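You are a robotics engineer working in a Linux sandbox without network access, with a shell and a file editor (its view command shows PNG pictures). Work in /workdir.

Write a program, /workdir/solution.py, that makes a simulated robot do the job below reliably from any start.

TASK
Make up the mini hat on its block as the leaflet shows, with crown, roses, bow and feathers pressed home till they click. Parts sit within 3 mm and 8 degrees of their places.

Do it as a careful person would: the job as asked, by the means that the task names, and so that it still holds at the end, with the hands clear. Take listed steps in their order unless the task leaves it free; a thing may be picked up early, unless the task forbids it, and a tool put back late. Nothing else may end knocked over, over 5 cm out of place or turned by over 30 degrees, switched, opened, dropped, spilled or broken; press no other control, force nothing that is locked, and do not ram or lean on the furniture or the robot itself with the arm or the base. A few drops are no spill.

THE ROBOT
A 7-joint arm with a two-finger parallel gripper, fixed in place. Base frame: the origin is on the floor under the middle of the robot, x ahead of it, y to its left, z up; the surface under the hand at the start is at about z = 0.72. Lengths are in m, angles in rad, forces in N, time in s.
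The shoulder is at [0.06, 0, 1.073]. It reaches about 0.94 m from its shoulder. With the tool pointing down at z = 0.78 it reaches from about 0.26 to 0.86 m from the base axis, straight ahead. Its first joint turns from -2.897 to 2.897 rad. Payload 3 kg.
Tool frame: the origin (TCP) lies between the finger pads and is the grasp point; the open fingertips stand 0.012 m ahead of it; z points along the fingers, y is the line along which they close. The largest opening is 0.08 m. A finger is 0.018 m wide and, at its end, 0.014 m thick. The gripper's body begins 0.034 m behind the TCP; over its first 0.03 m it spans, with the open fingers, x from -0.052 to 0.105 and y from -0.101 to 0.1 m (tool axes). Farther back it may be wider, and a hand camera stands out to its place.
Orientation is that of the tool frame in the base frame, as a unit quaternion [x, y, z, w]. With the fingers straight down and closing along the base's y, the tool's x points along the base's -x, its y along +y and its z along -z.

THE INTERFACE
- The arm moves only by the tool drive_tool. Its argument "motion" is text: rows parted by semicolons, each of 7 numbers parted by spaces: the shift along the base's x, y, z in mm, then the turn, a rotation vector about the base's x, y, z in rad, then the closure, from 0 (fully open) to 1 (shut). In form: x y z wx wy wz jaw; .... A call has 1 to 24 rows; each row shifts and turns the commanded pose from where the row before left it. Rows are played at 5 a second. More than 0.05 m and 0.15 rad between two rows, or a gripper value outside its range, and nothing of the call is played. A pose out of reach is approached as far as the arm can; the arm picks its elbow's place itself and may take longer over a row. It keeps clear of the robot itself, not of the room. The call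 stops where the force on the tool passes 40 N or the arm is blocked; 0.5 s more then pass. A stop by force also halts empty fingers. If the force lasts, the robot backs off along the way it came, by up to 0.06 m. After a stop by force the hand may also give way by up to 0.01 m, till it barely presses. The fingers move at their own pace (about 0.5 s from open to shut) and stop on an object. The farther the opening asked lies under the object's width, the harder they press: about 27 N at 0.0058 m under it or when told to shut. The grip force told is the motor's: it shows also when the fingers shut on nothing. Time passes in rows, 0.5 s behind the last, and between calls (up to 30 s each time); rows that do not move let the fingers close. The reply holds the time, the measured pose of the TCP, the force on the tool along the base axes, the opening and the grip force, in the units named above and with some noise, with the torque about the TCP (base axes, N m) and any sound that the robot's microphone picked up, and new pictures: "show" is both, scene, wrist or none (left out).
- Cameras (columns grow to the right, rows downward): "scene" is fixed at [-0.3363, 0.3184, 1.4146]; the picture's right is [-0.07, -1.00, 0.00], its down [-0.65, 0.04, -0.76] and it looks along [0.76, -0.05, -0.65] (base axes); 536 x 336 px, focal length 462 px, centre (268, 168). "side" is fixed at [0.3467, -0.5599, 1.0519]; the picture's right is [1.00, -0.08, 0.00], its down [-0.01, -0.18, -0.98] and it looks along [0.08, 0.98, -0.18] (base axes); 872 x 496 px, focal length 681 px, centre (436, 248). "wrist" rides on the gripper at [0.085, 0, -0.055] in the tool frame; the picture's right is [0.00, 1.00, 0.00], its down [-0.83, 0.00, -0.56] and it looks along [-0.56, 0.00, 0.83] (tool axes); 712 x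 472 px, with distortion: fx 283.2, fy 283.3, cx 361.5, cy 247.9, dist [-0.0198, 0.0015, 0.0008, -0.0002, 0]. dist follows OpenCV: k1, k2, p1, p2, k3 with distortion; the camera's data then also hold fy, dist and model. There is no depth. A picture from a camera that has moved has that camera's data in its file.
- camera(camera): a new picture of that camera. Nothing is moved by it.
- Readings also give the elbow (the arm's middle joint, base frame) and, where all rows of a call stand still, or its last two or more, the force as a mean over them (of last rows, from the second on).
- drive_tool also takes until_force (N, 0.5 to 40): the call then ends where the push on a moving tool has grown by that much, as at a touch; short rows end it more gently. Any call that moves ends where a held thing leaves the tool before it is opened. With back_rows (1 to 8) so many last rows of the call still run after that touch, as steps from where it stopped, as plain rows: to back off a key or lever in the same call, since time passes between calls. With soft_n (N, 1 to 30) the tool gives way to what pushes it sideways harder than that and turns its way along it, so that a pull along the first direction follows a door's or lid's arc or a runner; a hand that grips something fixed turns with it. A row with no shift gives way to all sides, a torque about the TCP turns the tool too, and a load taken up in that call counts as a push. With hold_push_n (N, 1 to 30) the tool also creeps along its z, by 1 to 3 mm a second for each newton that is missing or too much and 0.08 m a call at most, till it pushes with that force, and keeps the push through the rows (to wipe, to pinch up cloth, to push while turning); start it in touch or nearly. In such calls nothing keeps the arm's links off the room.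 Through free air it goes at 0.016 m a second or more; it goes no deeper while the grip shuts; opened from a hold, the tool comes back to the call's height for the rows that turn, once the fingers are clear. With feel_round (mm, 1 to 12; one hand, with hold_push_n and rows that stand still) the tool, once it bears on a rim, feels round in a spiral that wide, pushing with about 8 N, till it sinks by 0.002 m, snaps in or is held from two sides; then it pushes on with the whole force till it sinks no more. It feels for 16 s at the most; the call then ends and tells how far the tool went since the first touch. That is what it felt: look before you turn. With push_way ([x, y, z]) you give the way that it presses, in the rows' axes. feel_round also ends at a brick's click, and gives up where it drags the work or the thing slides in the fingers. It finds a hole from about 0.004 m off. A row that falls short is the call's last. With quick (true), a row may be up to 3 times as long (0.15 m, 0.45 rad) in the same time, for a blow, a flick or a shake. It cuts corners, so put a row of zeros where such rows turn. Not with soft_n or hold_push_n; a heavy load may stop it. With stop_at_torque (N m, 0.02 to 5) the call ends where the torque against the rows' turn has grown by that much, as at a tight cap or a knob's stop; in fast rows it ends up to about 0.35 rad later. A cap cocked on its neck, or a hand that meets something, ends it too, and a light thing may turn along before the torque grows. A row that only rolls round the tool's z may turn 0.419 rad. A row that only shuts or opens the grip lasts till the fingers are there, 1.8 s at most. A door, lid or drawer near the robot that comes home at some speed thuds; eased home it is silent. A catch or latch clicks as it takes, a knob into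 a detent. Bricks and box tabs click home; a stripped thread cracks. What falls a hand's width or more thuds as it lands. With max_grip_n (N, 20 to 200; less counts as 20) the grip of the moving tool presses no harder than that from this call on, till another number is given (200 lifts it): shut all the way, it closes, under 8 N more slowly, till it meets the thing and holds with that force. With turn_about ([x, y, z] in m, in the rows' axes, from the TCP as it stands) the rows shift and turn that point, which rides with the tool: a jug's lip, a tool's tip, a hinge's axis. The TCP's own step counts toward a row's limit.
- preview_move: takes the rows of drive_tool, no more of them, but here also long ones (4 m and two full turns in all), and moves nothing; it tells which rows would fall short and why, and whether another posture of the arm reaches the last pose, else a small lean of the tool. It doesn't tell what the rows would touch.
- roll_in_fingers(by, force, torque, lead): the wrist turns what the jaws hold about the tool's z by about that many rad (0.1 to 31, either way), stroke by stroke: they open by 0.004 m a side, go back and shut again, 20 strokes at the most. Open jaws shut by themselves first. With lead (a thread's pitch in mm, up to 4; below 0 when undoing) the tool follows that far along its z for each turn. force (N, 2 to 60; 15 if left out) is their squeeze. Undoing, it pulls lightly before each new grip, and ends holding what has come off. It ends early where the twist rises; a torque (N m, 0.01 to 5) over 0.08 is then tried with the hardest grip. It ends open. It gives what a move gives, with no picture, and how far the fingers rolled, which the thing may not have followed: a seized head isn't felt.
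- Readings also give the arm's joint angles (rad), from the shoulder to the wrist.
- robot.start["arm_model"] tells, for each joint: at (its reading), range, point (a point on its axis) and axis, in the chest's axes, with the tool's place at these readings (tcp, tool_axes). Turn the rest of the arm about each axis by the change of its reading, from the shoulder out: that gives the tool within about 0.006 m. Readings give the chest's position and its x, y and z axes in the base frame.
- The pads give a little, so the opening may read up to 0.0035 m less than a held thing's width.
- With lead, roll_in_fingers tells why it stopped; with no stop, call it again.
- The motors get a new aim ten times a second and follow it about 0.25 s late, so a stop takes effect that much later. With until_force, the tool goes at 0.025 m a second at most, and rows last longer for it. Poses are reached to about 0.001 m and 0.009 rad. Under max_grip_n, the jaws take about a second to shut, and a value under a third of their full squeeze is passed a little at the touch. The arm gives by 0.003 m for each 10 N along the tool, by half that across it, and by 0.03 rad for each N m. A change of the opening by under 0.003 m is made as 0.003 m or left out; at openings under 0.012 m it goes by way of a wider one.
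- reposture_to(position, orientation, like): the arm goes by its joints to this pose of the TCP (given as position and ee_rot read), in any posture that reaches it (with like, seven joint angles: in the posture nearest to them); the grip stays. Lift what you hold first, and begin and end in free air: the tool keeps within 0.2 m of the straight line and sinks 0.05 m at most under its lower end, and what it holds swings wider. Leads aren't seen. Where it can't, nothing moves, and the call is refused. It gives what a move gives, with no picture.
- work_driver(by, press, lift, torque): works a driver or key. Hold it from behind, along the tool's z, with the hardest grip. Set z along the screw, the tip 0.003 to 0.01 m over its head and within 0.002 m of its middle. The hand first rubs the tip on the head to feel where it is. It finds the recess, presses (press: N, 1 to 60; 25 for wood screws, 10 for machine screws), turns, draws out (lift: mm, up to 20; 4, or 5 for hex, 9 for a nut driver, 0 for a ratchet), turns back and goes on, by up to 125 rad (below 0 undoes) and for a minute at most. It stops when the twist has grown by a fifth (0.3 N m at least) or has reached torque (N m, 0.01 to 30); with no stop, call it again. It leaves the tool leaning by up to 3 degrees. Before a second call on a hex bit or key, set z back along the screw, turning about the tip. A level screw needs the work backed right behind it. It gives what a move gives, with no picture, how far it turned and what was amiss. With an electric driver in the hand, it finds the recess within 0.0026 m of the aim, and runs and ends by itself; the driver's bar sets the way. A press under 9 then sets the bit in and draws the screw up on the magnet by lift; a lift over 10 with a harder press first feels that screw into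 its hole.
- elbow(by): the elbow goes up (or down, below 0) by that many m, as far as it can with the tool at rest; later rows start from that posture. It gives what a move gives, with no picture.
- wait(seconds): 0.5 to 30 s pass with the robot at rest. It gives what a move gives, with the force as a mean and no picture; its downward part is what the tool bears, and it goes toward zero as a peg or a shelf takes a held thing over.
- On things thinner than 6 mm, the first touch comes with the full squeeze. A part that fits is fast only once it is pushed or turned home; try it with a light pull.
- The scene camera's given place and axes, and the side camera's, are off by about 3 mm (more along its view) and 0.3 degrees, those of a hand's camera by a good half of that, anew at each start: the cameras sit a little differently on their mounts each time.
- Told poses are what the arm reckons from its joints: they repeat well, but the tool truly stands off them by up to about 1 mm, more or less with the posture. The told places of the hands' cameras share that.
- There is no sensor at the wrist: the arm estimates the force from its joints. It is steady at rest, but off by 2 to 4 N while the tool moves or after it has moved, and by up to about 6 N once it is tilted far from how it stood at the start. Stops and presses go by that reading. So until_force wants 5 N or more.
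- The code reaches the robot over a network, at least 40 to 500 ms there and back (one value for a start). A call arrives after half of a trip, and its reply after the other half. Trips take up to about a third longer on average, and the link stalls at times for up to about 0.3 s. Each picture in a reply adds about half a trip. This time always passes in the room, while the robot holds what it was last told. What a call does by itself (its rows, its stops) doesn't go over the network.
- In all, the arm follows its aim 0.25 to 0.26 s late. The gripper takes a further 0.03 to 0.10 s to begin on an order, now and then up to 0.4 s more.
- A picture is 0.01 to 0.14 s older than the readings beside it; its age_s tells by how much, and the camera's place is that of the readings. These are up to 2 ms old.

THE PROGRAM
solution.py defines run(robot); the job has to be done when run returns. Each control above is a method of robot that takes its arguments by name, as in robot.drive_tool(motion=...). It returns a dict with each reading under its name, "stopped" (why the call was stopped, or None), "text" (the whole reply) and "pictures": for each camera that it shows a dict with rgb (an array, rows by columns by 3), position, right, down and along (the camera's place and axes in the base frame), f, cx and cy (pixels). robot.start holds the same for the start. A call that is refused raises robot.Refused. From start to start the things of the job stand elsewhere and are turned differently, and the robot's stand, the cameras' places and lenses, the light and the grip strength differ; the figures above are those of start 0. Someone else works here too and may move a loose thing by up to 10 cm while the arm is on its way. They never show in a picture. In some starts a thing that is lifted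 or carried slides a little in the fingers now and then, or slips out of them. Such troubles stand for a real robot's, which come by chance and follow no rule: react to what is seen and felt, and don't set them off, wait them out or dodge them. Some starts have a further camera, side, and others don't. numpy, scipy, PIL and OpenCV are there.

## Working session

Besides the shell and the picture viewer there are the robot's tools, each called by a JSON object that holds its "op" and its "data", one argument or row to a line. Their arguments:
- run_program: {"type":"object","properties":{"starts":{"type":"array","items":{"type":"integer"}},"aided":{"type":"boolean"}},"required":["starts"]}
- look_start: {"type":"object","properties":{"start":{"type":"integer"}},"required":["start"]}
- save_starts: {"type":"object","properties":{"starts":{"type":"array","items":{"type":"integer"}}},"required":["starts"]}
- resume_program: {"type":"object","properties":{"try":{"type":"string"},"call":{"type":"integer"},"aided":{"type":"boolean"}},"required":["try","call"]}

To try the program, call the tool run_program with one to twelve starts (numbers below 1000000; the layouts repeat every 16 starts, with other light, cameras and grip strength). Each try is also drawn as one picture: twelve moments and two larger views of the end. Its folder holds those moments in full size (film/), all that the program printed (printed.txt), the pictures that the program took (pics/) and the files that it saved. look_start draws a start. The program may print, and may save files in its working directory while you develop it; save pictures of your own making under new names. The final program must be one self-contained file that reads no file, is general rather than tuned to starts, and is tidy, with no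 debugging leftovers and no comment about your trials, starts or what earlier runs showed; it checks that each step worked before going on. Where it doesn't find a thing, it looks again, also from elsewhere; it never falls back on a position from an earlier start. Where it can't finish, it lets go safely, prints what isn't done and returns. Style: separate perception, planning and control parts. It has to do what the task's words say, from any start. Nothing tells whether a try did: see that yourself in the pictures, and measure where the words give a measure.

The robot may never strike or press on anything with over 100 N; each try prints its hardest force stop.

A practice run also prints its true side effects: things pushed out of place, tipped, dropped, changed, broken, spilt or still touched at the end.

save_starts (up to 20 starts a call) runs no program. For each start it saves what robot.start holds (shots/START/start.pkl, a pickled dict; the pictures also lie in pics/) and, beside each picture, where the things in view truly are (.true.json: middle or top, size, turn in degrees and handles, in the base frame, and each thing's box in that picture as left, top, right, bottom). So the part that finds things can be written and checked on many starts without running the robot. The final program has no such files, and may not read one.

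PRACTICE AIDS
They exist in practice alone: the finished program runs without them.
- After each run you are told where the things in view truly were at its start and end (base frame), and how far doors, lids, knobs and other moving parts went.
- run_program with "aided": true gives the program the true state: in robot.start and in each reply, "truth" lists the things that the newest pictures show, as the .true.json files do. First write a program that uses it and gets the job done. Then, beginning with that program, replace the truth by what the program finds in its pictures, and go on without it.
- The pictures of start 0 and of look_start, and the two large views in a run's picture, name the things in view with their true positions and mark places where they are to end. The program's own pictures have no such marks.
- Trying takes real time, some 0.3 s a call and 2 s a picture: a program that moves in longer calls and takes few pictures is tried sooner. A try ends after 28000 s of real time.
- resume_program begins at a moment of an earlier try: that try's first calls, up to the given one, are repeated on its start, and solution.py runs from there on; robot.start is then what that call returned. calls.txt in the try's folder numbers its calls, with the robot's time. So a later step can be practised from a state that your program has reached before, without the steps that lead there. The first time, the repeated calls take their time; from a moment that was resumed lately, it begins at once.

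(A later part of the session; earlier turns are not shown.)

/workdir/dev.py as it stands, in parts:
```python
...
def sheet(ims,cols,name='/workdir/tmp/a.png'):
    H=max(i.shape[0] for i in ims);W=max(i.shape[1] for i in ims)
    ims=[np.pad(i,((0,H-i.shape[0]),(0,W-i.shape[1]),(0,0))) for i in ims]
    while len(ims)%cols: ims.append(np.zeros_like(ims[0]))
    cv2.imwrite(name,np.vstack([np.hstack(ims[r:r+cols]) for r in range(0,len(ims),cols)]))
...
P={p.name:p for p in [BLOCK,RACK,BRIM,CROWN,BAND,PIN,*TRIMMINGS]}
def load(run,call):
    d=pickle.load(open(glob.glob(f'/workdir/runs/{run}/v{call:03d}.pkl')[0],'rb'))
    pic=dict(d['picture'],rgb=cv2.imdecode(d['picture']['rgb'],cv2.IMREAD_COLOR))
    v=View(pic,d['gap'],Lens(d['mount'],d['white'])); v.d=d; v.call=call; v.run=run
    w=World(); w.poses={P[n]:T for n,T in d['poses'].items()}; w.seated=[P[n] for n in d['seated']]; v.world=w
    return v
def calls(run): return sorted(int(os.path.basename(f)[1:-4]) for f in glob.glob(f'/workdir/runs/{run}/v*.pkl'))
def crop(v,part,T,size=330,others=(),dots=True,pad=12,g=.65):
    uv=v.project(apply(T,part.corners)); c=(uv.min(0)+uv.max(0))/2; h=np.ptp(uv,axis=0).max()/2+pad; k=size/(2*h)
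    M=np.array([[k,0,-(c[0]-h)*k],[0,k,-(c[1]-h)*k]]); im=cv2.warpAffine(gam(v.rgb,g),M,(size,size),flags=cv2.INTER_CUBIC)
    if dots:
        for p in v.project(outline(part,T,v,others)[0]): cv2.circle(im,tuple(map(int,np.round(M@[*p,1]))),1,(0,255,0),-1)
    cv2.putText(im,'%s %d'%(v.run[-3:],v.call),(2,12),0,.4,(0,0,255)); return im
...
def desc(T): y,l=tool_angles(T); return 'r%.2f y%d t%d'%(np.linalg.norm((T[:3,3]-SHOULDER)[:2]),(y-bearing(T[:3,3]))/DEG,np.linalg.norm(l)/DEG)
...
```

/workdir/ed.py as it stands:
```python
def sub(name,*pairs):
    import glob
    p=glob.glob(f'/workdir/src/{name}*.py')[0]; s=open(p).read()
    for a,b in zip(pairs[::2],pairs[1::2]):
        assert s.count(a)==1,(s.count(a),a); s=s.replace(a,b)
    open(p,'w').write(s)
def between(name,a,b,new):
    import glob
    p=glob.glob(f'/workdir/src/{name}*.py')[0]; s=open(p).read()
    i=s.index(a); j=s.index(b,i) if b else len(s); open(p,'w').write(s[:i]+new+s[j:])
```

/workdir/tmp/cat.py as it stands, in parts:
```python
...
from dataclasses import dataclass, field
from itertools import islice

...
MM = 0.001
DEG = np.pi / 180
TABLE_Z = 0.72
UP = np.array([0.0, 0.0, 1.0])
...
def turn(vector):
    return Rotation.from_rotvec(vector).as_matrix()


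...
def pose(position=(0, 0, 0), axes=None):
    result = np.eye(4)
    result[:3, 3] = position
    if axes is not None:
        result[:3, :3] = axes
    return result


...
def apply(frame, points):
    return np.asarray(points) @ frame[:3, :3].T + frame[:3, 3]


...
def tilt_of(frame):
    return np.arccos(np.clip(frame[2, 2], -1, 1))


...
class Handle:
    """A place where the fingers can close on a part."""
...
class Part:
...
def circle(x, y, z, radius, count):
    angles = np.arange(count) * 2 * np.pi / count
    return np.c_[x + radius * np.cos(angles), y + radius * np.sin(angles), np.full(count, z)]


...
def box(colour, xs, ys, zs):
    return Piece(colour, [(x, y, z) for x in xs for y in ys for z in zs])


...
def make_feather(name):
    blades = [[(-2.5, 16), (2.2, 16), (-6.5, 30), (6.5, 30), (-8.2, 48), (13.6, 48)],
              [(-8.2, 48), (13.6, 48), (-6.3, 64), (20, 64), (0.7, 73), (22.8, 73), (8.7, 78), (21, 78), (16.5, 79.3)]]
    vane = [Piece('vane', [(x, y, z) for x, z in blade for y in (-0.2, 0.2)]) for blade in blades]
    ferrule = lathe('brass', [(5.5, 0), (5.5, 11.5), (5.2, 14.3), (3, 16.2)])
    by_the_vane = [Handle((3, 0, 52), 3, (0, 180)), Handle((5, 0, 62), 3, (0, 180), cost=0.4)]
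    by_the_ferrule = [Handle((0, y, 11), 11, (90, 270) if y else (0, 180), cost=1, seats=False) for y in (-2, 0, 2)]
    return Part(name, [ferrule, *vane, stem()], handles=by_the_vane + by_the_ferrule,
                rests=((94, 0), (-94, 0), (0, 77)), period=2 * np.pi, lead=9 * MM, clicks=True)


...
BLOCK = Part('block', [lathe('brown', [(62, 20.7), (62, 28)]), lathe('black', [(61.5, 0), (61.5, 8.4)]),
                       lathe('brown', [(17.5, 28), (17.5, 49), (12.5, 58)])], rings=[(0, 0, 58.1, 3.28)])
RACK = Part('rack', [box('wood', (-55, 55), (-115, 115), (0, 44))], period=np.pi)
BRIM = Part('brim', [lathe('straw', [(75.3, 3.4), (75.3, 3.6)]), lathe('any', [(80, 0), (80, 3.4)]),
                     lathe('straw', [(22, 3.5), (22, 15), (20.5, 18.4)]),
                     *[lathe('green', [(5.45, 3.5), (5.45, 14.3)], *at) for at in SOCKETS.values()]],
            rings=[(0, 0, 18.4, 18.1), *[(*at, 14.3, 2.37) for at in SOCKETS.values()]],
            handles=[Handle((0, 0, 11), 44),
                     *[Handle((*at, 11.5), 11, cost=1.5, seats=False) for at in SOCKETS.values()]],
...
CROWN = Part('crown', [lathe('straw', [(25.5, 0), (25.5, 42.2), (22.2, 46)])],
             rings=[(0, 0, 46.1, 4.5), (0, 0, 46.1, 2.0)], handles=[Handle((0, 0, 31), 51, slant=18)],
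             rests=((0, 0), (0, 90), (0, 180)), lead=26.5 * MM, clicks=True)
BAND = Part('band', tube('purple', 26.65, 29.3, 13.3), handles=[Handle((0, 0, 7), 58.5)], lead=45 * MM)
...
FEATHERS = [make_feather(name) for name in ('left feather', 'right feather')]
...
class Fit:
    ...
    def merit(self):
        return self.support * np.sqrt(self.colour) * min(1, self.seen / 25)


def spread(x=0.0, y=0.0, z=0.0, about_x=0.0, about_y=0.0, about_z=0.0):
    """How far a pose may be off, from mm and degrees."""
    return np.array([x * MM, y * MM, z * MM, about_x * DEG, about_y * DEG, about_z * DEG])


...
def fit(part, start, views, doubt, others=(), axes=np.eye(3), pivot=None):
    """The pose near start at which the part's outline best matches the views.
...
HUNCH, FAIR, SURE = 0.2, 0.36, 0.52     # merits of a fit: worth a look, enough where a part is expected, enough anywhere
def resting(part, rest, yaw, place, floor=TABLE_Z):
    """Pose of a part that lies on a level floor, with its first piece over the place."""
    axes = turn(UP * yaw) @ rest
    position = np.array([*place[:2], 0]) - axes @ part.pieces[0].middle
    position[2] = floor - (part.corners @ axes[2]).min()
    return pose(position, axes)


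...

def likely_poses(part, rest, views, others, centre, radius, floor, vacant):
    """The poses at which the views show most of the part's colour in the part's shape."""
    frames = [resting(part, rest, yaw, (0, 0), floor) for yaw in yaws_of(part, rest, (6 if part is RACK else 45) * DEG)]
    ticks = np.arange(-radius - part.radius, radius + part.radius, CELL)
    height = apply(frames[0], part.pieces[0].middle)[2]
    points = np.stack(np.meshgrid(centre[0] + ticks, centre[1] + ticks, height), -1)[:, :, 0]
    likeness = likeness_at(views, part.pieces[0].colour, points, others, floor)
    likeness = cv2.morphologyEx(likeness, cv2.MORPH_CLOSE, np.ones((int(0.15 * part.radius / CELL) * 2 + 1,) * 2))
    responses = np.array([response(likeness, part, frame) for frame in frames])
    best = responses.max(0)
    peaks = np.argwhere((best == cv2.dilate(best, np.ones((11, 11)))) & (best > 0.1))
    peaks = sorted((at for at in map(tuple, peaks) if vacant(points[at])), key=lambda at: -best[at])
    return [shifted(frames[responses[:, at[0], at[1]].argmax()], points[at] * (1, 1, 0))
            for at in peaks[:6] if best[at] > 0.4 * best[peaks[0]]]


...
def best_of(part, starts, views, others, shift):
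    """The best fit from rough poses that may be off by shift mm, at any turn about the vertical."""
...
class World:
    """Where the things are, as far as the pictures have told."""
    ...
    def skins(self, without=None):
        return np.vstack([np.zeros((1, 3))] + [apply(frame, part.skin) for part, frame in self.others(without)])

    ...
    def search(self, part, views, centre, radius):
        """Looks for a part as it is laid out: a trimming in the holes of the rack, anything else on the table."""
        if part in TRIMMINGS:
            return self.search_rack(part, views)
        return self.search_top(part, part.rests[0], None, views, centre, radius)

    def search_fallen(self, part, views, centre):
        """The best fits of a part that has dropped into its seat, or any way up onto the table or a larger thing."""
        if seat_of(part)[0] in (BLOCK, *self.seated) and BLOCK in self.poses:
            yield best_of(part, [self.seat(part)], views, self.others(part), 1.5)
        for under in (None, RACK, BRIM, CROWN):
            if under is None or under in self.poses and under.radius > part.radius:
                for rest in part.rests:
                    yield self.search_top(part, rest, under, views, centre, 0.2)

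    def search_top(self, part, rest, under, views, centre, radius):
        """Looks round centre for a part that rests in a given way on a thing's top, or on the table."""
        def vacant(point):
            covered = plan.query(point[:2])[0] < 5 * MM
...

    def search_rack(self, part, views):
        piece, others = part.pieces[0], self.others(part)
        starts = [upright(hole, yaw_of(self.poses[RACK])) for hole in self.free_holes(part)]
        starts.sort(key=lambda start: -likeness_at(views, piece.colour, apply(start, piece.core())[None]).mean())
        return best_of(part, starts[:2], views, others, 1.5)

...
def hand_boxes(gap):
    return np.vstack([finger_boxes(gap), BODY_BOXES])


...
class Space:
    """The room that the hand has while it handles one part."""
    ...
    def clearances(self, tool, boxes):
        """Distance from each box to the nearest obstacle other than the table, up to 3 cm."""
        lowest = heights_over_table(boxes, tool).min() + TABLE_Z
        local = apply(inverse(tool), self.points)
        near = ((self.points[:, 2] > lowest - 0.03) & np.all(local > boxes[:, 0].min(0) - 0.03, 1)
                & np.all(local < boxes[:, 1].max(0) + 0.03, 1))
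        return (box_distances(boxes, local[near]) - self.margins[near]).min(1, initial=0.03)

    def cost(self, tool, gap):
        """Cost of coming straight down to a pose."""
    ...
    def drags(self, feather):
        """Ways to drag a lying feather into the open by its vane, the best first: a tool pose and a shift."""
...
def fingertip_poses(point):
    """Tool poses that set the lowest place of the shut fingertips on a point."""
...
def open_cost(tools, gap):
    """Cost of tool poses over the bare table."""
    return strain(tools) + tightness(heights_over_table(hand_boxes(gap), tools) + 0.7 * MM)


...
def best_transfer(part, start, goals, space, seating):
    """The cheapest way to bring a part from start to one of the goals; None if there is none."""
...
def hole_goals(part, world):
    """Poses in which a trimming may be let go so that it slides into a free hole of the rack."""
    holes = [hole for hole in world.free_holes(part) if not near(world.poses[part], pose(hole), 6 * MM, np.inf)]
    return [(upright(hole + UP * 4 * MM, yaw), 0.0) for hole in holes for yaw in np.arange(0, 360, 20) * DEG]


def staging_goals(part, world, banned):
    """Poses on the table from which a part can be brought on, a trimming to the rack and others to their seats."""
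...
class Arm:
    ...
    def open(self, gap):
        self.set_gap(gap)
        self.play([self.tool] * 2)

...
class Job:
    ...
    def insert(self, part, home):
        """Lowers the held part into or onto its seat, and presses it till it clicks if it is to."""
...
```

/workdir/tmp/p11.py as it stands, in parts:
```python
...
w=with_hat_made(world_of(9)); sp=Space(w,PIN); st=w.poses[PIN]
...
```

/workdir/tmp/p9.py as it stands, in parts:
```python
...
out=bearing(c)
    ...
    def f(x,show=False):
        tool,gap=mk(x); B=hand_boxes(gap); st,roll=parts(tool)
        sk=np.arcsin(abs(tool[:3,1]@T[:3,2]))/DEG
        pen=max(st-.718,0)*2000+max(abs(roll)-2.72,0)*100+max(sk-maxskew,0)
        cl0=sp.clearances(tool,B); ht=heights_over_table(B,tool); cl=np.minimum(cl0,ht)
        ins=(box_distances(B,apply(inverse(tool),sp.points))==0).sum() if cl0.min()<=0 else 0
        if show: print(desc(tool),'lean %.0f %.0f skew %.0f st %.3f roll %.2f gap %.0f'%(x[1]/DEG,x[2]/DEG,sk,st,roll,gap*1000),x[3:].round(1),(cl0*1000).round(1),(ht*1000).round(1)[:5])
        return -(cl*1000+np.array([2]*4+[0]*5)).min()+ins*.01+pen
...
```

```bash
cd /workdir && for d in runs/057*; do echo "== $d"; grep -E '^!!|^END|drag_out|^> stage|find_again.*feather True' $d/log.txt | cut -c1-140 | uniq | head -24; done
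```

```text
== runs/057_start240
!! DROP left feather at 0.09 [648.0 229.7 887.0 y-52 l11]
!! left feather: it slipped out of the fingers
  find_again right feather True [77.0 763.2 725.8 y121.7 t77.0] err(-268.9 586.7 -71.4) true y49 t0 (17.3s)
> stage right feather
  find_again right feather True [78.0 762.7 725.8 y121.9 t77.0] err(-268.0 586.2 -71.4) true y49 t0 (11.5s)
!! right feather: the hand has no way to take it
> stage right feather
  find_again right feather True [78.6 761.2 725.8 y121.9 t77.0] err(-267.3 584.7 -71.4) true y49 t0 (16.1s)
!! right feather: the hand has no way to take it
> stage right feather
END cpu 708s views 264 calls 1199
== runs/057_start241
!! DROP right feather at 0.65 [489.7 447.5 866.3 y-28 l0]
!! right feather: it slipped out of the fingers
  find_again right feather True [488.3 480.9 725.8 y-12.0 t77.0] err(-7.6 10.4 -15.4) true y-69 t117 (14.4s)
> stage right feather
  find_again right feather True [499.0 474.2 726.2 y-89.4 t94.0] err(3.1 4.3 -18.2) true y-69 t117 (20.2s)
!! right feather: the hand has no way to take it
> stage right feather
> drag_out right feather
  find_again right feather True [493.5 467.2 725.8 y-7.7 t77.0] err(-2.0 -0.6 -15.4) true y-69 t117 (10.8s)
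!! right feather: the hand has no way to take it
> stage right feather
  find_again right feather True [505.0 473.3 726.2 y-85.8 t94.0] err(9.5 5.5 -18.2) true y-69 t117 (13.6s)
!! right feather: the hand has no way to take it
> stage right feather
> drag_out right feather
  find_again right feather True [491.9 466.7 725.8 y-6.9 t77.0] err(-3.5 -0.6 -15.4) true y-69 t117 (13.0s)
!! right feather: the hand has no way to take it
> stage right feather
  find_again right feather True [493.9 466.9 725.8 y-7.7 t77.0] err(-1.5 -0.9 -15.4) true y-69 t117 (20.3s)
!! right feather: the hand has no way to take it
> stage right feather
  find_again right feather True [493.1 467.1 725.8 y-7.9 t77.0] err(-2.3 -0.9 -15.4) true y-69 t117 (16.9s)
!! right feather: the hand has no way to take it
> stage right feather
== runs/057_start242
!! DROP left feather at 0.57 [383.0 418.4 907.0 y-40 l0]
!! left feather: it slipped out of the fingers
  find_again left feather True [399.5 408.1 726.2 y117.7 t94.0] err(-0.9 -1.1 -0.2) true y116 t94 (24.8s)
> stage left feather
> drag_out left feather
  find_again left feather True [398.7 408.9 726.2 y116.5 t94.0] err(-1.1 -1.0 -0.2) true y116 t94 (29.1s)
!! left feather: the hand has no way to take it
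> stage left feather
> drag_out left feather
  find_again left feather True [398.7 409.0 726.2 y-62.9 t94.0] err(5.2 -13.5 -0.2) true y116 t94 (19.9s)
!! left feather: the hand has no way to take it
> stage left feather
> drag_out left feather
  find_again left feather True [399.9 408.6 726.2 y117.7 t94.0] err(-0.4 -0.7 -0.2) true y116 t94 (14.4s)
!! left feather: the hand has no way to take it
> stage left feather
> drag_out left feather
  find_again left feather True [398.6 409.0 726.2 y116.4 t94.0] err(-1.2 -0.9 -0.2) true y116 t94 (12.9s)
!! left feather: the hand has no way to take it
> stage left feather
> drag_out left feather
  find_again left feather True [401.1 407.6 726.2 y119.5 t94.0] err(0.0 -0.8 -0.2) true y116 t94 (16.3s)
!! left feather: the hand has no way to take it
> stage left feather
== runs/057_start243
!! DROP left feather at 0.51 [491.4 272.1 886.4 y-30 l0]
!! left feather: it slipped out of the fingers
  find_again right feather True [507.3 288.4 757.7 y-96.3 t94.0] err(1.4 -2.7 4.3) true y-145 t114 (15.6s)
> stage right feather
  find_again right feather True [500.1 282.2 757.3 y-5.3 t77.0] err(-4.1 -1.1 7.1) true y-145 t114 (7.4s)
  find_again right feather True [698.8 217.6 725.8 y134.1 t77.0] err(13.9 0.4 -27.4) true y151 t140 (16.7s)
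> stage right feather
  find_again right feather True [699.5 215.8 725.8 y133.3 t77.0] err(14.9 -1.1 -27.4) true y151 t140 (15.6s)
!! right feather: the hand has no way to take it
> stage right feather
END cpu 911s views 267 calls 1064
== runs/057_start244
!! DROP left feather at 0.15 [538.8 364.8 925.7 y111 l0]
!! left feather: it slipped out of the fingers
  find_again left feather True [549.3 369.9 770.2 y-102.0 t94.0] err(-1.9 0.5 -0.2) true y-102 t94 (14.1s)
> stage left feather
> drag_out left feather
  find_again left feather True [549.8 369.8 770.2 y-101.6 t94.0] err(-1.3 0.6 -0.2) true y-102 t94 (20.5s)
!! left feather: the hand has no way to take it
> stage left feather
  find_again left feather True [172.5 524.6 726.2 y60.0 t94.0] err(-0.2 0.5 -1.2) true y60 t94 (23.2s)
> stage left feather
  find_again left feather True [501.7 260.1 764.0 y14.9 t0.0] err(-0.2 2.0 0.1) true y14 t0 (2.8s)
> stage pin
!! The hat is made up.
END cpu 153s views 80 calls 409
== runs/057_start245
> stage pin
!! DROP right feather at 0.15 [370.5 620.3 865.9 y-34 l0]
!! right feather: it slipped out of the fingers
  find_again right feather True [372.6 631.4 770.2 y-46.6 t94.0] err(-0.9 -0.8 -0.2) true y-47 t94 (19.4s)
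> stage right feather
  find_again right feather True [-39.8 526.5 726.2 y90.5 t94.0] err(1.0 -0.5 -1.2) true y90 t94 (30.0s)
> stage right feather
  find_again right feather True [476.5 477.0 764.0 y-7.0 t0.0] err(-0.3 -5.8 0.1) true y30 t4 (11.8s)
  find_again right feather True [477.4 478.7 764.0 y26.6 t0.0] err(-0.0 0.0 0.1) true y30 t4 (12.0s)
!! The hat is made up.
END cpu 163s views 81 calls 436
```

```bash
cd /workdir && cat > tmp/ln.py <<'EOF'
import sys; sys.path.insert(0,'/workdir'); sys.path.insert(0,'/workdir/tmp')
from dev import *
import re
def finds(run,pat='feather True'):
    L=open(glob.glob(f'/workdir/runs/{run}/log.txt')[0]).read().split('\n'); out=[]; cs=[]
    for l in L:
        if l.startswith('> find') or l.startswith('> survey'): cs=[]
        if "'show'" in l: cs.append(int(re.search(r'#(\d+)',l).group(1)))
        if l.startswith('  find_again'):
            if 'feather' in l and len(cs)>=2: out.append((cs[:],l))
            if 'rack' not in l: cs=[]
    return out
def lying(v):
    return [t for t in v.d['truth'] or [] if 'feather' in t['name'] and t['tilt']>30]
if __name__=='__main__':
    ims=[]
    for run,k in (('057_start241',0),('057_start243',0),('057_start243',-1),('050_start128',0),('045_start125',0),('045_start126',0)):
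        F=[(cs,l) for cs,l in finds(run) if any(t['tilt']>100 for c in cs[-3:] for t in lying(load(run,c)))][k]
        for c in F[0][-3:][:2]:
            v=load(run,c); t=lying(v)
            if t: ims.append(crop(v,Part('b',[box('any',(-30,30),(-30,30),(-20,20))]),pose(t[0]['centre']),290,dots=False,pad=10))
        print(run,F[0],t and (t[0]['centre'],t[0]['yaw'],t[0]['tilt']))
    sheet(ims,4)
EOF
python tmp/ln.py
```

```text
057_start241 [272, 275, 278] ([0.531, 0.463, 0.742], -69.0, 117)
057_start243 [245, 248, 251] ([0.54, 0.28, 0.752], -146.0, 115)
057_start243 [1059, 1063] ([0.66, 0.243, 0.754], 151.0, 140)
050_start128 [399, 402, 406] ([0.431, 0.31, 0.746], 4.0, 119)Traceback (most recent call last):
  File "/workdir/tmp/ln.py", line 18, in <module>
    F=[(cs,l) for cs,l in finds(run) if any(t['tilt']>100 for c in cs[-3:] for t in lying(load(run,c)))][k]
      ~~~~~~~~~~~~~~~~~~~~~~~~~~~~~~~~~~~~~~~~~~~~~~~~~~~~~~~~~~~~~~~~~~~~~~~~~~~~~~~~~~~~~~~~~~~~~~~~~~^^^
IndexError: list index out of range
```

View /workdir/tmp/a.png

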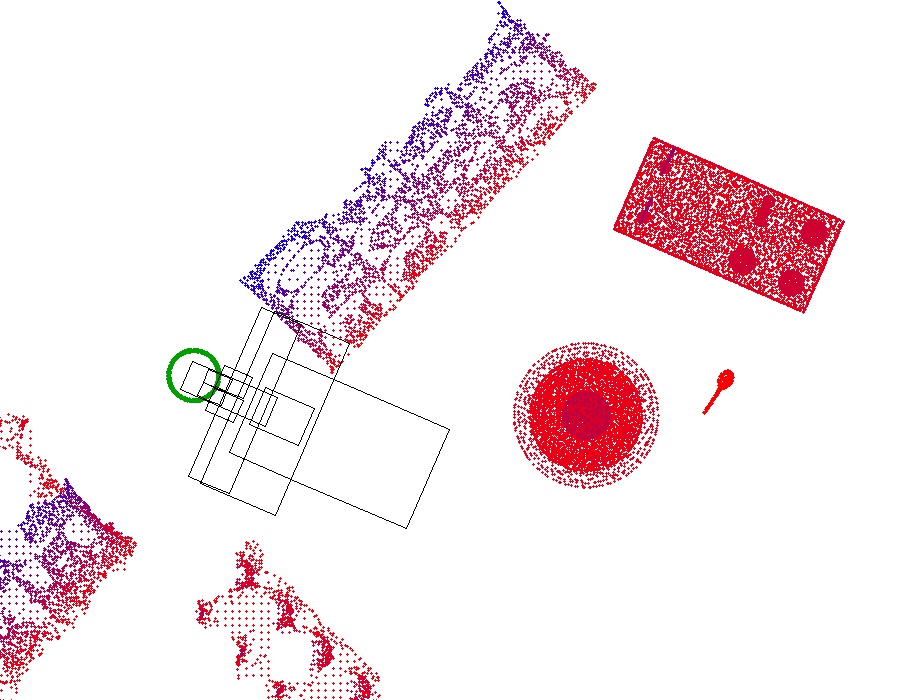

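```bash
cd /workdir && sed -i "s/,('045_start125',0),('045_start126',0))/,('045_start126',0),('042_start13',0))/" tmp/ln.py && python tmp/ln.py
```

```text
057_start241 [272, 275, 278] ([0.531, 0.463, 0.742], -69.0, 117)
057_start243 [245, 248, 251] ([0.54, 0.28, 0.752], -146.0, 115)
057_start243 [1059, 1063] ([0.66, 0.243, 0.754], 151.0, 140)
050_start128 [399, 402, 406] ([0.431, 0.31, 0.746], 4.0, 119)Traceback (most recent call last):
  File "/workdir/tmp/ln.py", line 18, in <module>
    F=[(cs,l) for cs,l in finds(run) if any(t['tilt']>100 for c in cs[-3:] for t in lying(load(run,c)))][k]
      ~~~~~~~~~~~~~~~~~~~~~~~~~~~~~~~~~~~~~~~~~~~~~~~~~~~~~~~~~~~~~~~~~~~~~~~~~~~~~~~~~~~~~~~~~~~~~~~~~~^^^
IndexError: list index out of range
```

```bash
cd /workdir && sed -i "s/,('045_start126',0),('042_start13',0))/)/" tmp/ln.py && python tmp/ln.py
```

```text
057_start241 [272, 275, 278] ([0.531, 0.463, 0.742], -69.0, 117)
057_start243 [245, 248, 251] ([0.54, 0.28, 0.752], -146.0, 115)
057_start243 [1059, 1063] ([0.66, 0.243, 0.754], 151.0, 140)
050_start128 [399, 402, 406] ([0.431, 0.31, 0.746], 4.0, 119)
```

View /workdir/tmp/a.png

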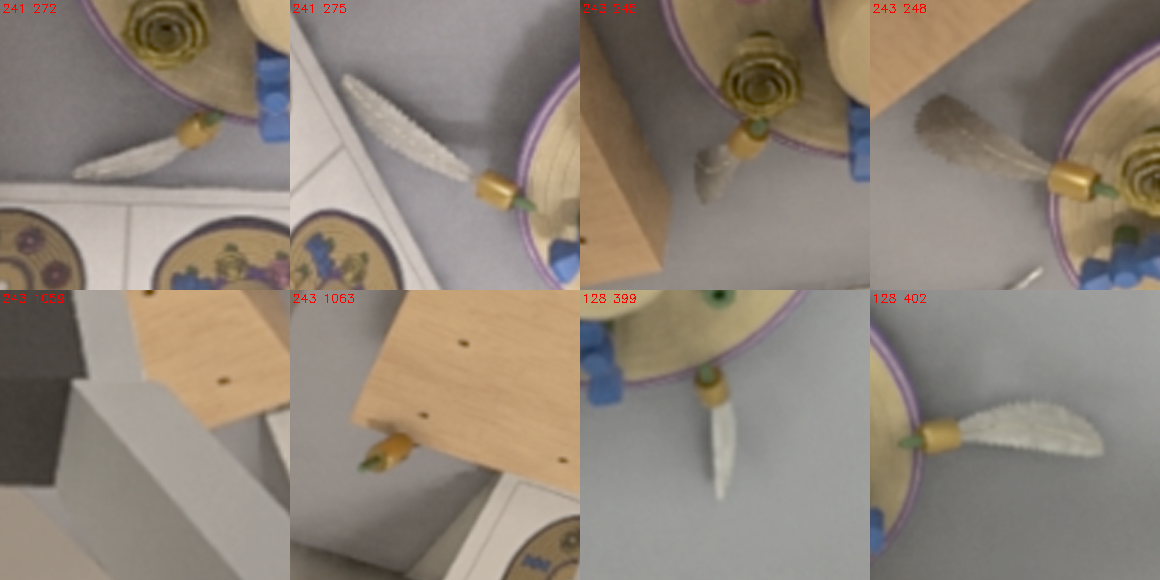

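```bash
cd /workdir && python - <<'EOF'
from ed import *
sub('40', """def likely_poses(part, rest, views, others, centre, radius, floor, vacant):
    \"\"\"The poses at which the views show most of the part's colour in the part's shape.\"\"\"
""", """def likely_poses(part, rest, views, others, centre, radius, floor, vacant, propped=0.0):
    \"\"\"The poses at which the views show most of the part's colour in the part's shape.

    Other things that are no higher over the floor than propped are taken to lie under it.
    \"\"\"
""", "points, others, floor)\n    likeness = cv2", "points, others, floor + propped)\n    likeness = cv2",
"""                    yield self.search_top(part, rest, under, views, centre, 0.2)
""", """                    yield self.search_top(part, rest, under, views, centre, 0.2)
        if part in FEATHERS:
            for tilt, roll in product((117, 135), range(0, 360, 90)):
                yield self.search_leaning(part, turn((tilt * DEG, 0, 0)) @ turn(UP * roll * DEG), views, centre)
""", """    def search_rack(self, part, views):""", """    def search_leaning(self, feather, lean, views, centre):
        \"\"\"Looks round centre for a feather that leans on something, with the tip of its vane on the table.\"\"\"
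        others, ferrule = self.others(feather), feather.pieces[0].middle
        props, height = cKDTree(self.skins(feather)), apply(resting(feather, lean, 0, centre, 0), ferrule)[2]
        starts = likely_poses(feather, lean, views, others, centre, 0.2, TABLE_Z,
                              lambda point: props.query(point)[0] < 0.025, height + 5 * MM)
        found = best_of(feather, starts[:3], views, others, 8)
        for _ in range(2 * (found.merit() > HUNCH)):
            found = fit(feather, found.pose, views, spread(2, 2, 2, 4, 4, 15), others, found.pose[:3, :3], ferrule)
        return found

    def search_rack(self, part, views):""")
sub('00', "import islice", "import islice, product")
EOF
cat > tmp/ln2.py <<'EOF'
import sys; sys.path.insert(0,'/workdir'); sys.path.insert(0,'/workdir/tmp')
from ln import *
def case(run,cs):
    vs=[load(run,c) for c in cs]; w=vs[-1].world; W=pickle.load(open(glob.glob(f'/workdir/runs/{run}/world.pkl')[0],'rb')); w.clutter=W['clutter']
    t=[t for v in vs for t in lying(v)][-1]; part=[f for f in FEATHERS if f not in w.seated][0]; c=np.array(t['centre']); w.poses.pop(part,None)
    t0=time.time(); F=list(w.search_fallen(part,vs,c)); n=len(F)-8
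    def d(f): return 'm%.2f n%d t%.0f e%s'%(f.merit(),f.seen,tilt_of(f.pose)/DEG,((apply(f.pose,part.middle)-c)*1000).round())
    print(run,cs,'true t',t['tilt'],'| flat',d(max(F[:n],key=Fit.merit)),'| lean',d(max(F[n:],key=Fit.merit)),[round(f.merit(),2) for f in F[n:]],'%.0fs'%(time.time()-t0),flush=True)
    return w,part,max(F,key=Fit.merit),vs
if __name__=='__main__':
  k=int(sys.argv[1]); jobs=[]
  for run,ks in (('057_start241',(0,1,2)),('057_start243',(0,1,2)),('050_start128',(0,3)),('057_start242',(0,2)),('057_start244',(0,)),('050_start136',(-1,-2)),('050_start141',(0,-1)),('050_start131',(-1,))):
    F=[cs for cs,l in finds(run) if any(lying(load(run,c)) for c in cs[-3:])]
    jobs+=[(run,F[i][-3:]) for i in ks if i<len(F)]
  for j in jobs[k::2]: case(*j)
EOF
python -c "import dev"; (OMP_NUM_THREADS=1 python tmp/ln2.py 0 > tmp/o0 2>&1 & OMP_NUM_THREADS=1 python tmp/ln2.py 1 > tmp/o1 2>&1; wait); cat tmp/o0 tmp/o1 | sed 's/np.float[0-9]*//g' | sort | cut -c1-220
```

```text
050_start128 [399, 402, 406] true t 119 | flat m0.21 n151 t94 e[ 14.  -4. -22.] | lean m0.57 n183 t120 e[ 1. -4. -2.] [(0.32), (0.57), (0.41), (0.28), (0.23), (0.31), (0.21), (0.18)] 54s
050_start128 [444, 448, 451] true t 119 | flat m0.32 n124 t94 e[ 20.   0. -22.] | lean m0.55 n168 t119 e[ 1. -2. -0.] [(0.41), (0.55), (0.44), (0.22), (0.25), (0.31), (0.23), (0.23)] 63s
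050_start131 [498, 501, 504] true t 94 | flat m0.66 n160 t94 e[ 0. -1. -0.] | lean m0.43 n29 t116 e[ 16.   0. -11.] [(0.38), (0.43), (0.43), (0.29), (0.28), (0.32), (0.25), (0.24)] 26s
050_start136 [587, 591, 595] true t 94 | flat m0.59 n208 t94 e[ 0.  1. -0.] | lean m0.37 n221 t118 e[-30.  50.  21.] [(0.32), (0.37), (0.31), (0.28), (0.28), (0.35), (0.29), (0.27)] 13s
050_start136 [599, 604, 608] true t 94 | flat m0.59 n208 t94 e[ 0.  1. -0.] | lean m0.39 n221 t117 e[-29.  49.  21.] [(0.31), (0.39), (0.28), (0.34), (0.24), (0.3), (0.3), (0.25)] 15s
050_start141 [389, 392, 395] true t 94 | flat m0.65 n165 t94 e[-1.  2. -0.] | lean m0.32 n164 t118 e[-32.   4.  21.] [(0.25), (0.32), (0.23), (0.22), (0.3), (0.31), (0.29), (0.21)] 42s
050_start141 [538, 541, 544] true t 94 | flat m0.40 n204 t77 e[-9.  4.  2.] | lean m0.41 n50 t115 e[-83. 160.  16.] [(0.41), (0.3), (0.36), (0.0), (0.28), (0.26), (0.25), (0.26)] 37s
057_start241 [272, 275, 278] true t 117 | flat m0.49 n124 t77 e[ -7.  10. -15.] | lean m0.71 n160 t118 e[-0. -0. -0.] [(0.49), (0.42), (0.71), (0.31), (0.28), (0.25), (0.28), (0.24)] 40s
057_start241 [282, 285, 288] true t 117 | flat m0.35 n120 t77 e[226. 107. -15.] | lean m0.73 n184 t118 e[ 0. -0. -0.] [(0.5), (0.39), (0.73), (0.24), (0.29), (0.32), (0.3), (0.25)] 37s
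057_start241 [292, 295, 298] true t 117 | flat m0.39 n148 t77 e[  3.   5. -15.] | lean m0.50 n178 t135 e[-8. -3. 10.] [(0.3), (0.41), (0.31), (0.4), (0.44), (0.35), (0.5), (0.29)] 41s
057_start242 [254, 257, 262] true t 94 | flat m0.70 n144 t94 e[-1. -1. -0.] | lean m0.36 n176 t116 e[-11.  -9.  22.] [(0.27), (0.36), (0.3), (0.27), (0.26), (0.33), (0.27), (0.16)] 45s
057_start242 [278, 281, 286] true t 94 | flat m0.70 n210 t94 e[-1. -1. -0.] | lean m0.32 n224 t113 e[-14. -14.  24.] [(0.24), (0.32), (0.23), (0.27), (0.26), (0.31), (0.23), (0.26)] 40s
057_start243 [245, 248, 251] true t 115 | flat m0.29 n169 t94 e[-19.  30.   3.] | lean m0.66 n144 t115 e[ 1.  0. -0.] [(0.27), (0.26), (0.29), (0.66), (0.38), (0.38), (0.42), (0.24)] 80s
057_start243 [255, 258, 261] true t 115 | flat m0.36 n171 t77 e[10.  4.  6.] | lean m0.71 n144 t116 e[ 1.  1. -1.] [(0.27), (0.37), (0.3), (0.71), (0.38), (0.36), (0.36), (0.44)] 69s
057_start243 [266, 269, 272] true t 115 | flat m0.41 n73 t94 e[  6.  14. -28.] | lean m0.50 n118 t118 e[-1.  2. -1.] [(0.32), (0.31), (0.36), (0.5), (0.39), (0.36), (0.42), (0.32)] 63s
057_start244 [230, 233, 238] true t 94 | flat m0.66 n191 t94 e[-2.  0. -0.] | lean m0.50 n100 t114 e[ -5.  15. -16.] [(0.0), (0.3), (0.0), (0.5), (0.39), (0.37), (0.4), (0.27)] 29s
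```

```bash
cd /workdir && cat > tmp/ln3.py <<'EOF'
import sys; sys.path.insert(0,'/workdir'); sys.path.insert(0,'/workdir/tmp')
from ln2 import *
def table(w,run):
    v0=load(run,calls(run)[19]); w.on_table=[p for k in (BLOCK,BRIM,CROWN,BAND,RACK) if k in v0.world.poses for p in apply(v0.world.poses[k],k.corners)]
J=[('057_start241',[272,275,278]),('057_start243',[245,248,251]),('050_start128',[399,402,406]),('057_start242',[254,257,262])]
for run,cs in J[int(sys.argv[1])::2]:
    w,part,f,vs=case(run,cs); table(w,run); w.poses[part]=T=f.pose; pickle.dump(({p.name:F for p,F in w.poses.items()},[p.name for p in w.seated],w.clutter,w.on_table,part.name),open(f'/workdir/tmp/st_{run}.pkl','wb'))
EOF
(OMP_NUM_THREADS=1 python tmp/ln3.py 0 & OMP_NUM_THREADS=1 python tmp/ln3.py 1; wait) >/dev/null; cat > tmp/ln4.py <<'EOF'
import sys; sys.path.insert(0,'/workdir')
from dev import *
def st(run):
    a,b,c,d,e=pickle.load(open(f'/workdir/tmp/st_{run}.pkl','rb')); w=World(); w.poses={P[n]:F for n,F in a.items()}; w.seated=[P[n] for n in b]; w.clutter=c; w.on_table=d; return w,P[e]
if __name__=='__main__':
  for run in ('057_start241','057_start243','050_start128','057_start242'):
    w,part=st(run); T=w.poses[part]
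    for lee in (0,.005,.01):
        sp=Space(w,part,(),lee); out=[]
        for goals in (hole_goals(part,w),staging_goals(part,w,[]),[(T,0)]):
            t=best_transfer(part,T,goals,sp,False); out.append(t and '%.1f h%s %s'%(t.cost,t.handle.middle*1000,desc(T@t.grip)))
        print(run,lee,out,[(desc(a),(s*1000).round()) for a,s in islice(sp.drags(part),1)])
EOF
python tmp/ln4.py
```

```text
057_start241 0 [None, '12.1 h[ 0. -2. 11.] r0.65 y157 t22', '5.6 h[ 0. -2. 11.] r0.65 y157 t22'] [('r0.67 y0 t0', array([ 42., -42.,   0.]))]
057_start241 0.005 [None, '11.6 h[ 0. -2. 11.] r0.65 y157 t22', '4.6 h[ 0. -2. 11.] r0.65 y157 t22'] [('r0.67 y0 t0', array([ 42., -42.,   0.]))]
057_start241 0.01 [None, '10.6 h[ 0. -2. 11.] r0.65 y-26 t19', '4.0 h[ 0. -2. 11.] r0.65 y157 t22'] [('r0.67 y19 t0', array([ 42., -42.,   0.]))]
057_start243 0 [None, '5.1 h[ 3.  0. 52.] r0.58 y-16 t19', '1.5 h[ 3.  0. 52.] r0.57 y-15 t12'] [('r0.57 y-79 t0', array([30.,  0.,  0.]))]
057_start243 0.005 [None, '4.9 h[ 3.  0. 52.] r0.57 y-16 t19', '1.3 h[ 3.  0. 52.] r0.57 y-15 t12'] [('r0.57 y-79 t0', array([30.,  0.,  0.]))]
057_start243 0.01 [None, '4.8 h[ 3.  0. 52.] r0.57 y-16 t19', '1.1 h[ 3.  0. 52.] r0.57 y-15 t12'] [('r0.57 y159 t25', array([29., -8.,  0.]))]
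050_start128 0 [None, None, None] []
050_start128 0.005 [None, None, None] []
050_start128 0.01 [None, None, '2.7 h[ 0.  0. 11.] r0.46 y2 t11'] []
057_start242 0 [None, None, None] []
057_start242 0.005 [None, None, None] []
057_start242 0.01 [None, None, None] []
```

```bash
cd /workdir && python - <<'EOF'
from ed import *
sub('10', """    by_the_ferrule = [Handle((0, y, 11), 11, (90, 270) if y else (0, 180), cost=1, seats=False) for y in (-2, 0, 2)]
""", """    by_the_ferrule = [Handle((0, y, 11), 11, (90, 270) if y else range(0, 360, 15), cost=1 if y else 1.3, seats=False)
                      for y in (-2, 2, 0)]
""")
EOF
cat > tmp/ln5.py <<'EOF'
import sys; sys.path.insert(0,'/workdir'); sys.path.insert(0,'/workdir/tmp')
from ln4 import *
ims=[]
for run in ('050_start128','057_start242'):
    w,part=st(run); T=w.poses[part]; sp=Space(w,part)
    for lee in (0,.005): t=best_transfer(part,T,[(T,0)],Space(w,part,(),lee),False); print(t and (t.cost,desc(T@t.grip)))
    tools=[t for spot in ((3,0,45),(8,0,62)) for t in fingertip_poses(apply(T,np.array(spot)*MM))]
    cl=[sp.clearances(t,hand_boxes(0)) for t in tools]; k=np.argsort([-c.min() for c in cl])[:4]
    for i in k: print(desc(tools[i]),(cl[i]*1000).round(),sp.cost(tools[i],0.),open_cost(tools[i],0.))
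    im=np.full((560,560,3),255,np.uint8)
    def px(q): return (int(280-(q[1]-T[1,3])*1400),int(280-(q[0]-T[0,3])*1400))
    for q in sp.points[np.argsort(sp.points[:,2])]: h=int(np.clip((q[2]-.72)*2500,0,255)); cv2.circle(im,px(q),1,(h,0,255-h),-1)
    for q in apply(T,part.skin): cv2.circle(im,px(q),1,(0,160,0),-1)
    ims.append(im)
sheet(ims,2)
EOF
python tmp/ln5.py
```

```text
(np.float64(5.08863635997683), 'r0.46 y7 t31')
(np.float64(3.2625544472368273), 'r0.46 y8 t13')
r0.49 y-100 t0 [-3.  1. -3. -0.  8. 10. 20. 30. 30.] inf 0.39838979050964773
r0.49 y-79 t0 [-3.  1. -3. -0.  0.  9. 30. 30. 30.] inf 0.16584937423167306
r0.49 y-59 t0 [-3.  1. -3. -0.  0.  9. 30. 30. 30.] inf 0.06218019844508925
r0.49 y-40 t0 [-3.  1. -3. -0.  1. 14. 30. 30. 30.] inf 0.022568690513542138
None
None
r0.57 y-100 t0 [ 6.  4.  6.  5.  3.  3. 13.  4.  1.] inf 0.7443645102721492
r0.57 y80 t0 [ 6.  5.  6.  4.  3.  3.  9. 18.  1.] inf 0.3537341611242629
r0.57 y-59 t0 [ 8.  8.  0.  0.  4. 17.  0.  0.  4.] inf 0.4081549466667125
r0.57 y-80 t0 [ 7.  6.  2.  0.  3. 13.  1.  0.  2.] inf 0.5118240939941747
```

View /workdir/tmp/a.png

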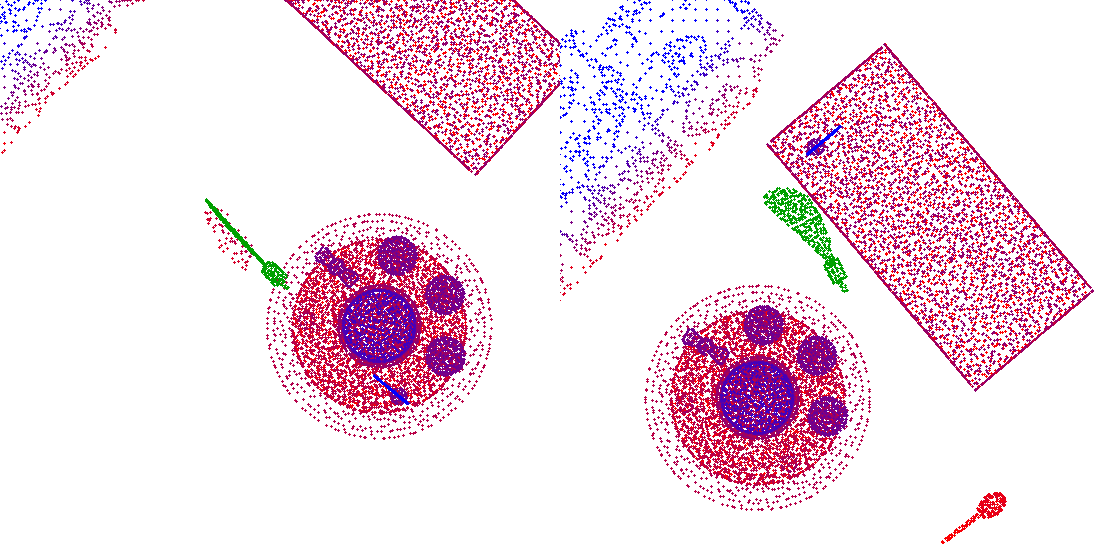

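```bash
cd /workdir && ls && wc -l src/*.py && cat mk.sh && cat res.py
```

```text
__pycache__
base.py
brief.py
dev.py
dump.py
ed.py
geo.py
lg.sh
mk.sh
mont.py
par.sh
pics
res.py
runs
sh.py
shots
solution.py
src
start0
tmp
   130 src/00_head.py
   188 src/10_models.py
   184 src/20_views.py
   118 src/30_fit.py
   386 src/40_search.py
   348 src/50_plan.py
   113 src/60_control.py
   362 src/70_job.py
     6 src/t_48.py
    20 src/t_body.py
    34 src/t_dev.py
    31 src/t_drop.py
     9 src/t_hand.py
    18 src/t_inject.py
    17 src/t_inject2.py
    17 src/t_inject3.py
    10 src/t_jam.py
    22 src/t_near.py
    18 src/t_phys1.py
    22 src/t_phys2.py
    18 src/t_phys3.py
    13 src/t_phys4.py
    22 src/t_pin5.py
    14 src/t_post.py
    21 src/t_reach.py
    23 src/t_reach2.py
    14 src/t_shift.py
     8 src/t_stuck.py
    19 src/t_stuck2.py
    21 src/t_survey.py
    82 src/z_trace.py
  2308 total
#!/bin/bash
cd /workdir; cat src/[0-9]*.py > solution.py; [ "$1" = clean ] || cat src/z_trace.py >> solution.py; python -m py_compile solution.py
# res.py RUN CALL test.py : builds solution.py = sources + trace + restored(robot) + test
import sys,glob,pickle,base64,subprocess
import numpy as np
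run,call,test=sys.argv[1],int(sys.argv[2]),sys.argv[3]
D=glob.glob(f'/workdir/runs/{run}')[0]
d=pickle.load(open(f'{D}/v{call:03d}.pkl','rb')); W=pickle.load(open(f'{D}/world.pkl','rb'))
st={k:d[k] for k in ('mount','white','poses','seated','held','in_hand','handle')}
st['raised']=W['raised'].astype(np.float32); st['clutter']=W['clutter'].astype(np.float32)
blob=base64.b64encode(pickle.dumps(st)).decode()
s=''.join(open(f).read() for f in sorted(glob.glob('/workdir/src/[0-9]*.py')))+open('/workdir/src/z_trace.py').read()
s+=f'''
import base64 as _b64
_ST=_pk.loads(_b64.b64decode("{blob}"))
_P={{p.name:p for p in [BLOCK,RACK,BRIM,CROWN,BAND,PIN,*TRIMMINGS]}}
_state['cap']=1e9; _state['calls']={call}
def restored(robot):
    j=Job.__new__(Job); _state['job']=j
    a=j.arm=Arm.__new__(Arm); a.robot=_Robot(robot); a.reply=robot.start; a.lens=Lens(_ST['mount'],_ST['white']); a.clicked=False
    w=j.world=World(); w.poses={{_P[n]:T for n,T in _ST['poses'].items()}}; w.seated=[_P[n] for n in _ST['seated']]
    w.raised=_ST['raised'].astype(float); w.clutter=_ST['clutter'].astype(float)
    w.on_table=[p for k in (BLOCK,RACK) for p in apply(w.poses[k],k.corners)]+_ST.get('on_table',[])
    j.middle=w.poses[BLOCK][:3,3]*(1,1,0)+UP*TABLE_Z; j.held=_ST['held'] and _P[_ST['held']]; j.in_hand=_ST['in_hand']
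    j.handle=j.held and j.held.handles[_ST['handle']]; j.origin=None; j.banned=[]; j.leeway=0.0
    a.jaw=1.0 if j.held else 1-a.gap/.08; a.least_gap=.5*a.gap if j.held else 0.0
    import builtins
    globals()['print'] = lambda *a, **k: builtins.print(*a, **k) if k else (builtins.print(*a), _say('!!', *a))
    return j
def truth_of(j,name):
    T=j.arm.robot._r.camera(camera='wrist').get('truth') or []
    return [(np.round(np.array(t['centre'])*1000,1).tolist(),t['yaw'],t['tilt']) for t in T if name in t['name']]
'''+open(test).read()
open('/workdir/solution.py','w').write(s)
subprocess.run('python -m py_compile /workdir/solution.py',shell=True)
```

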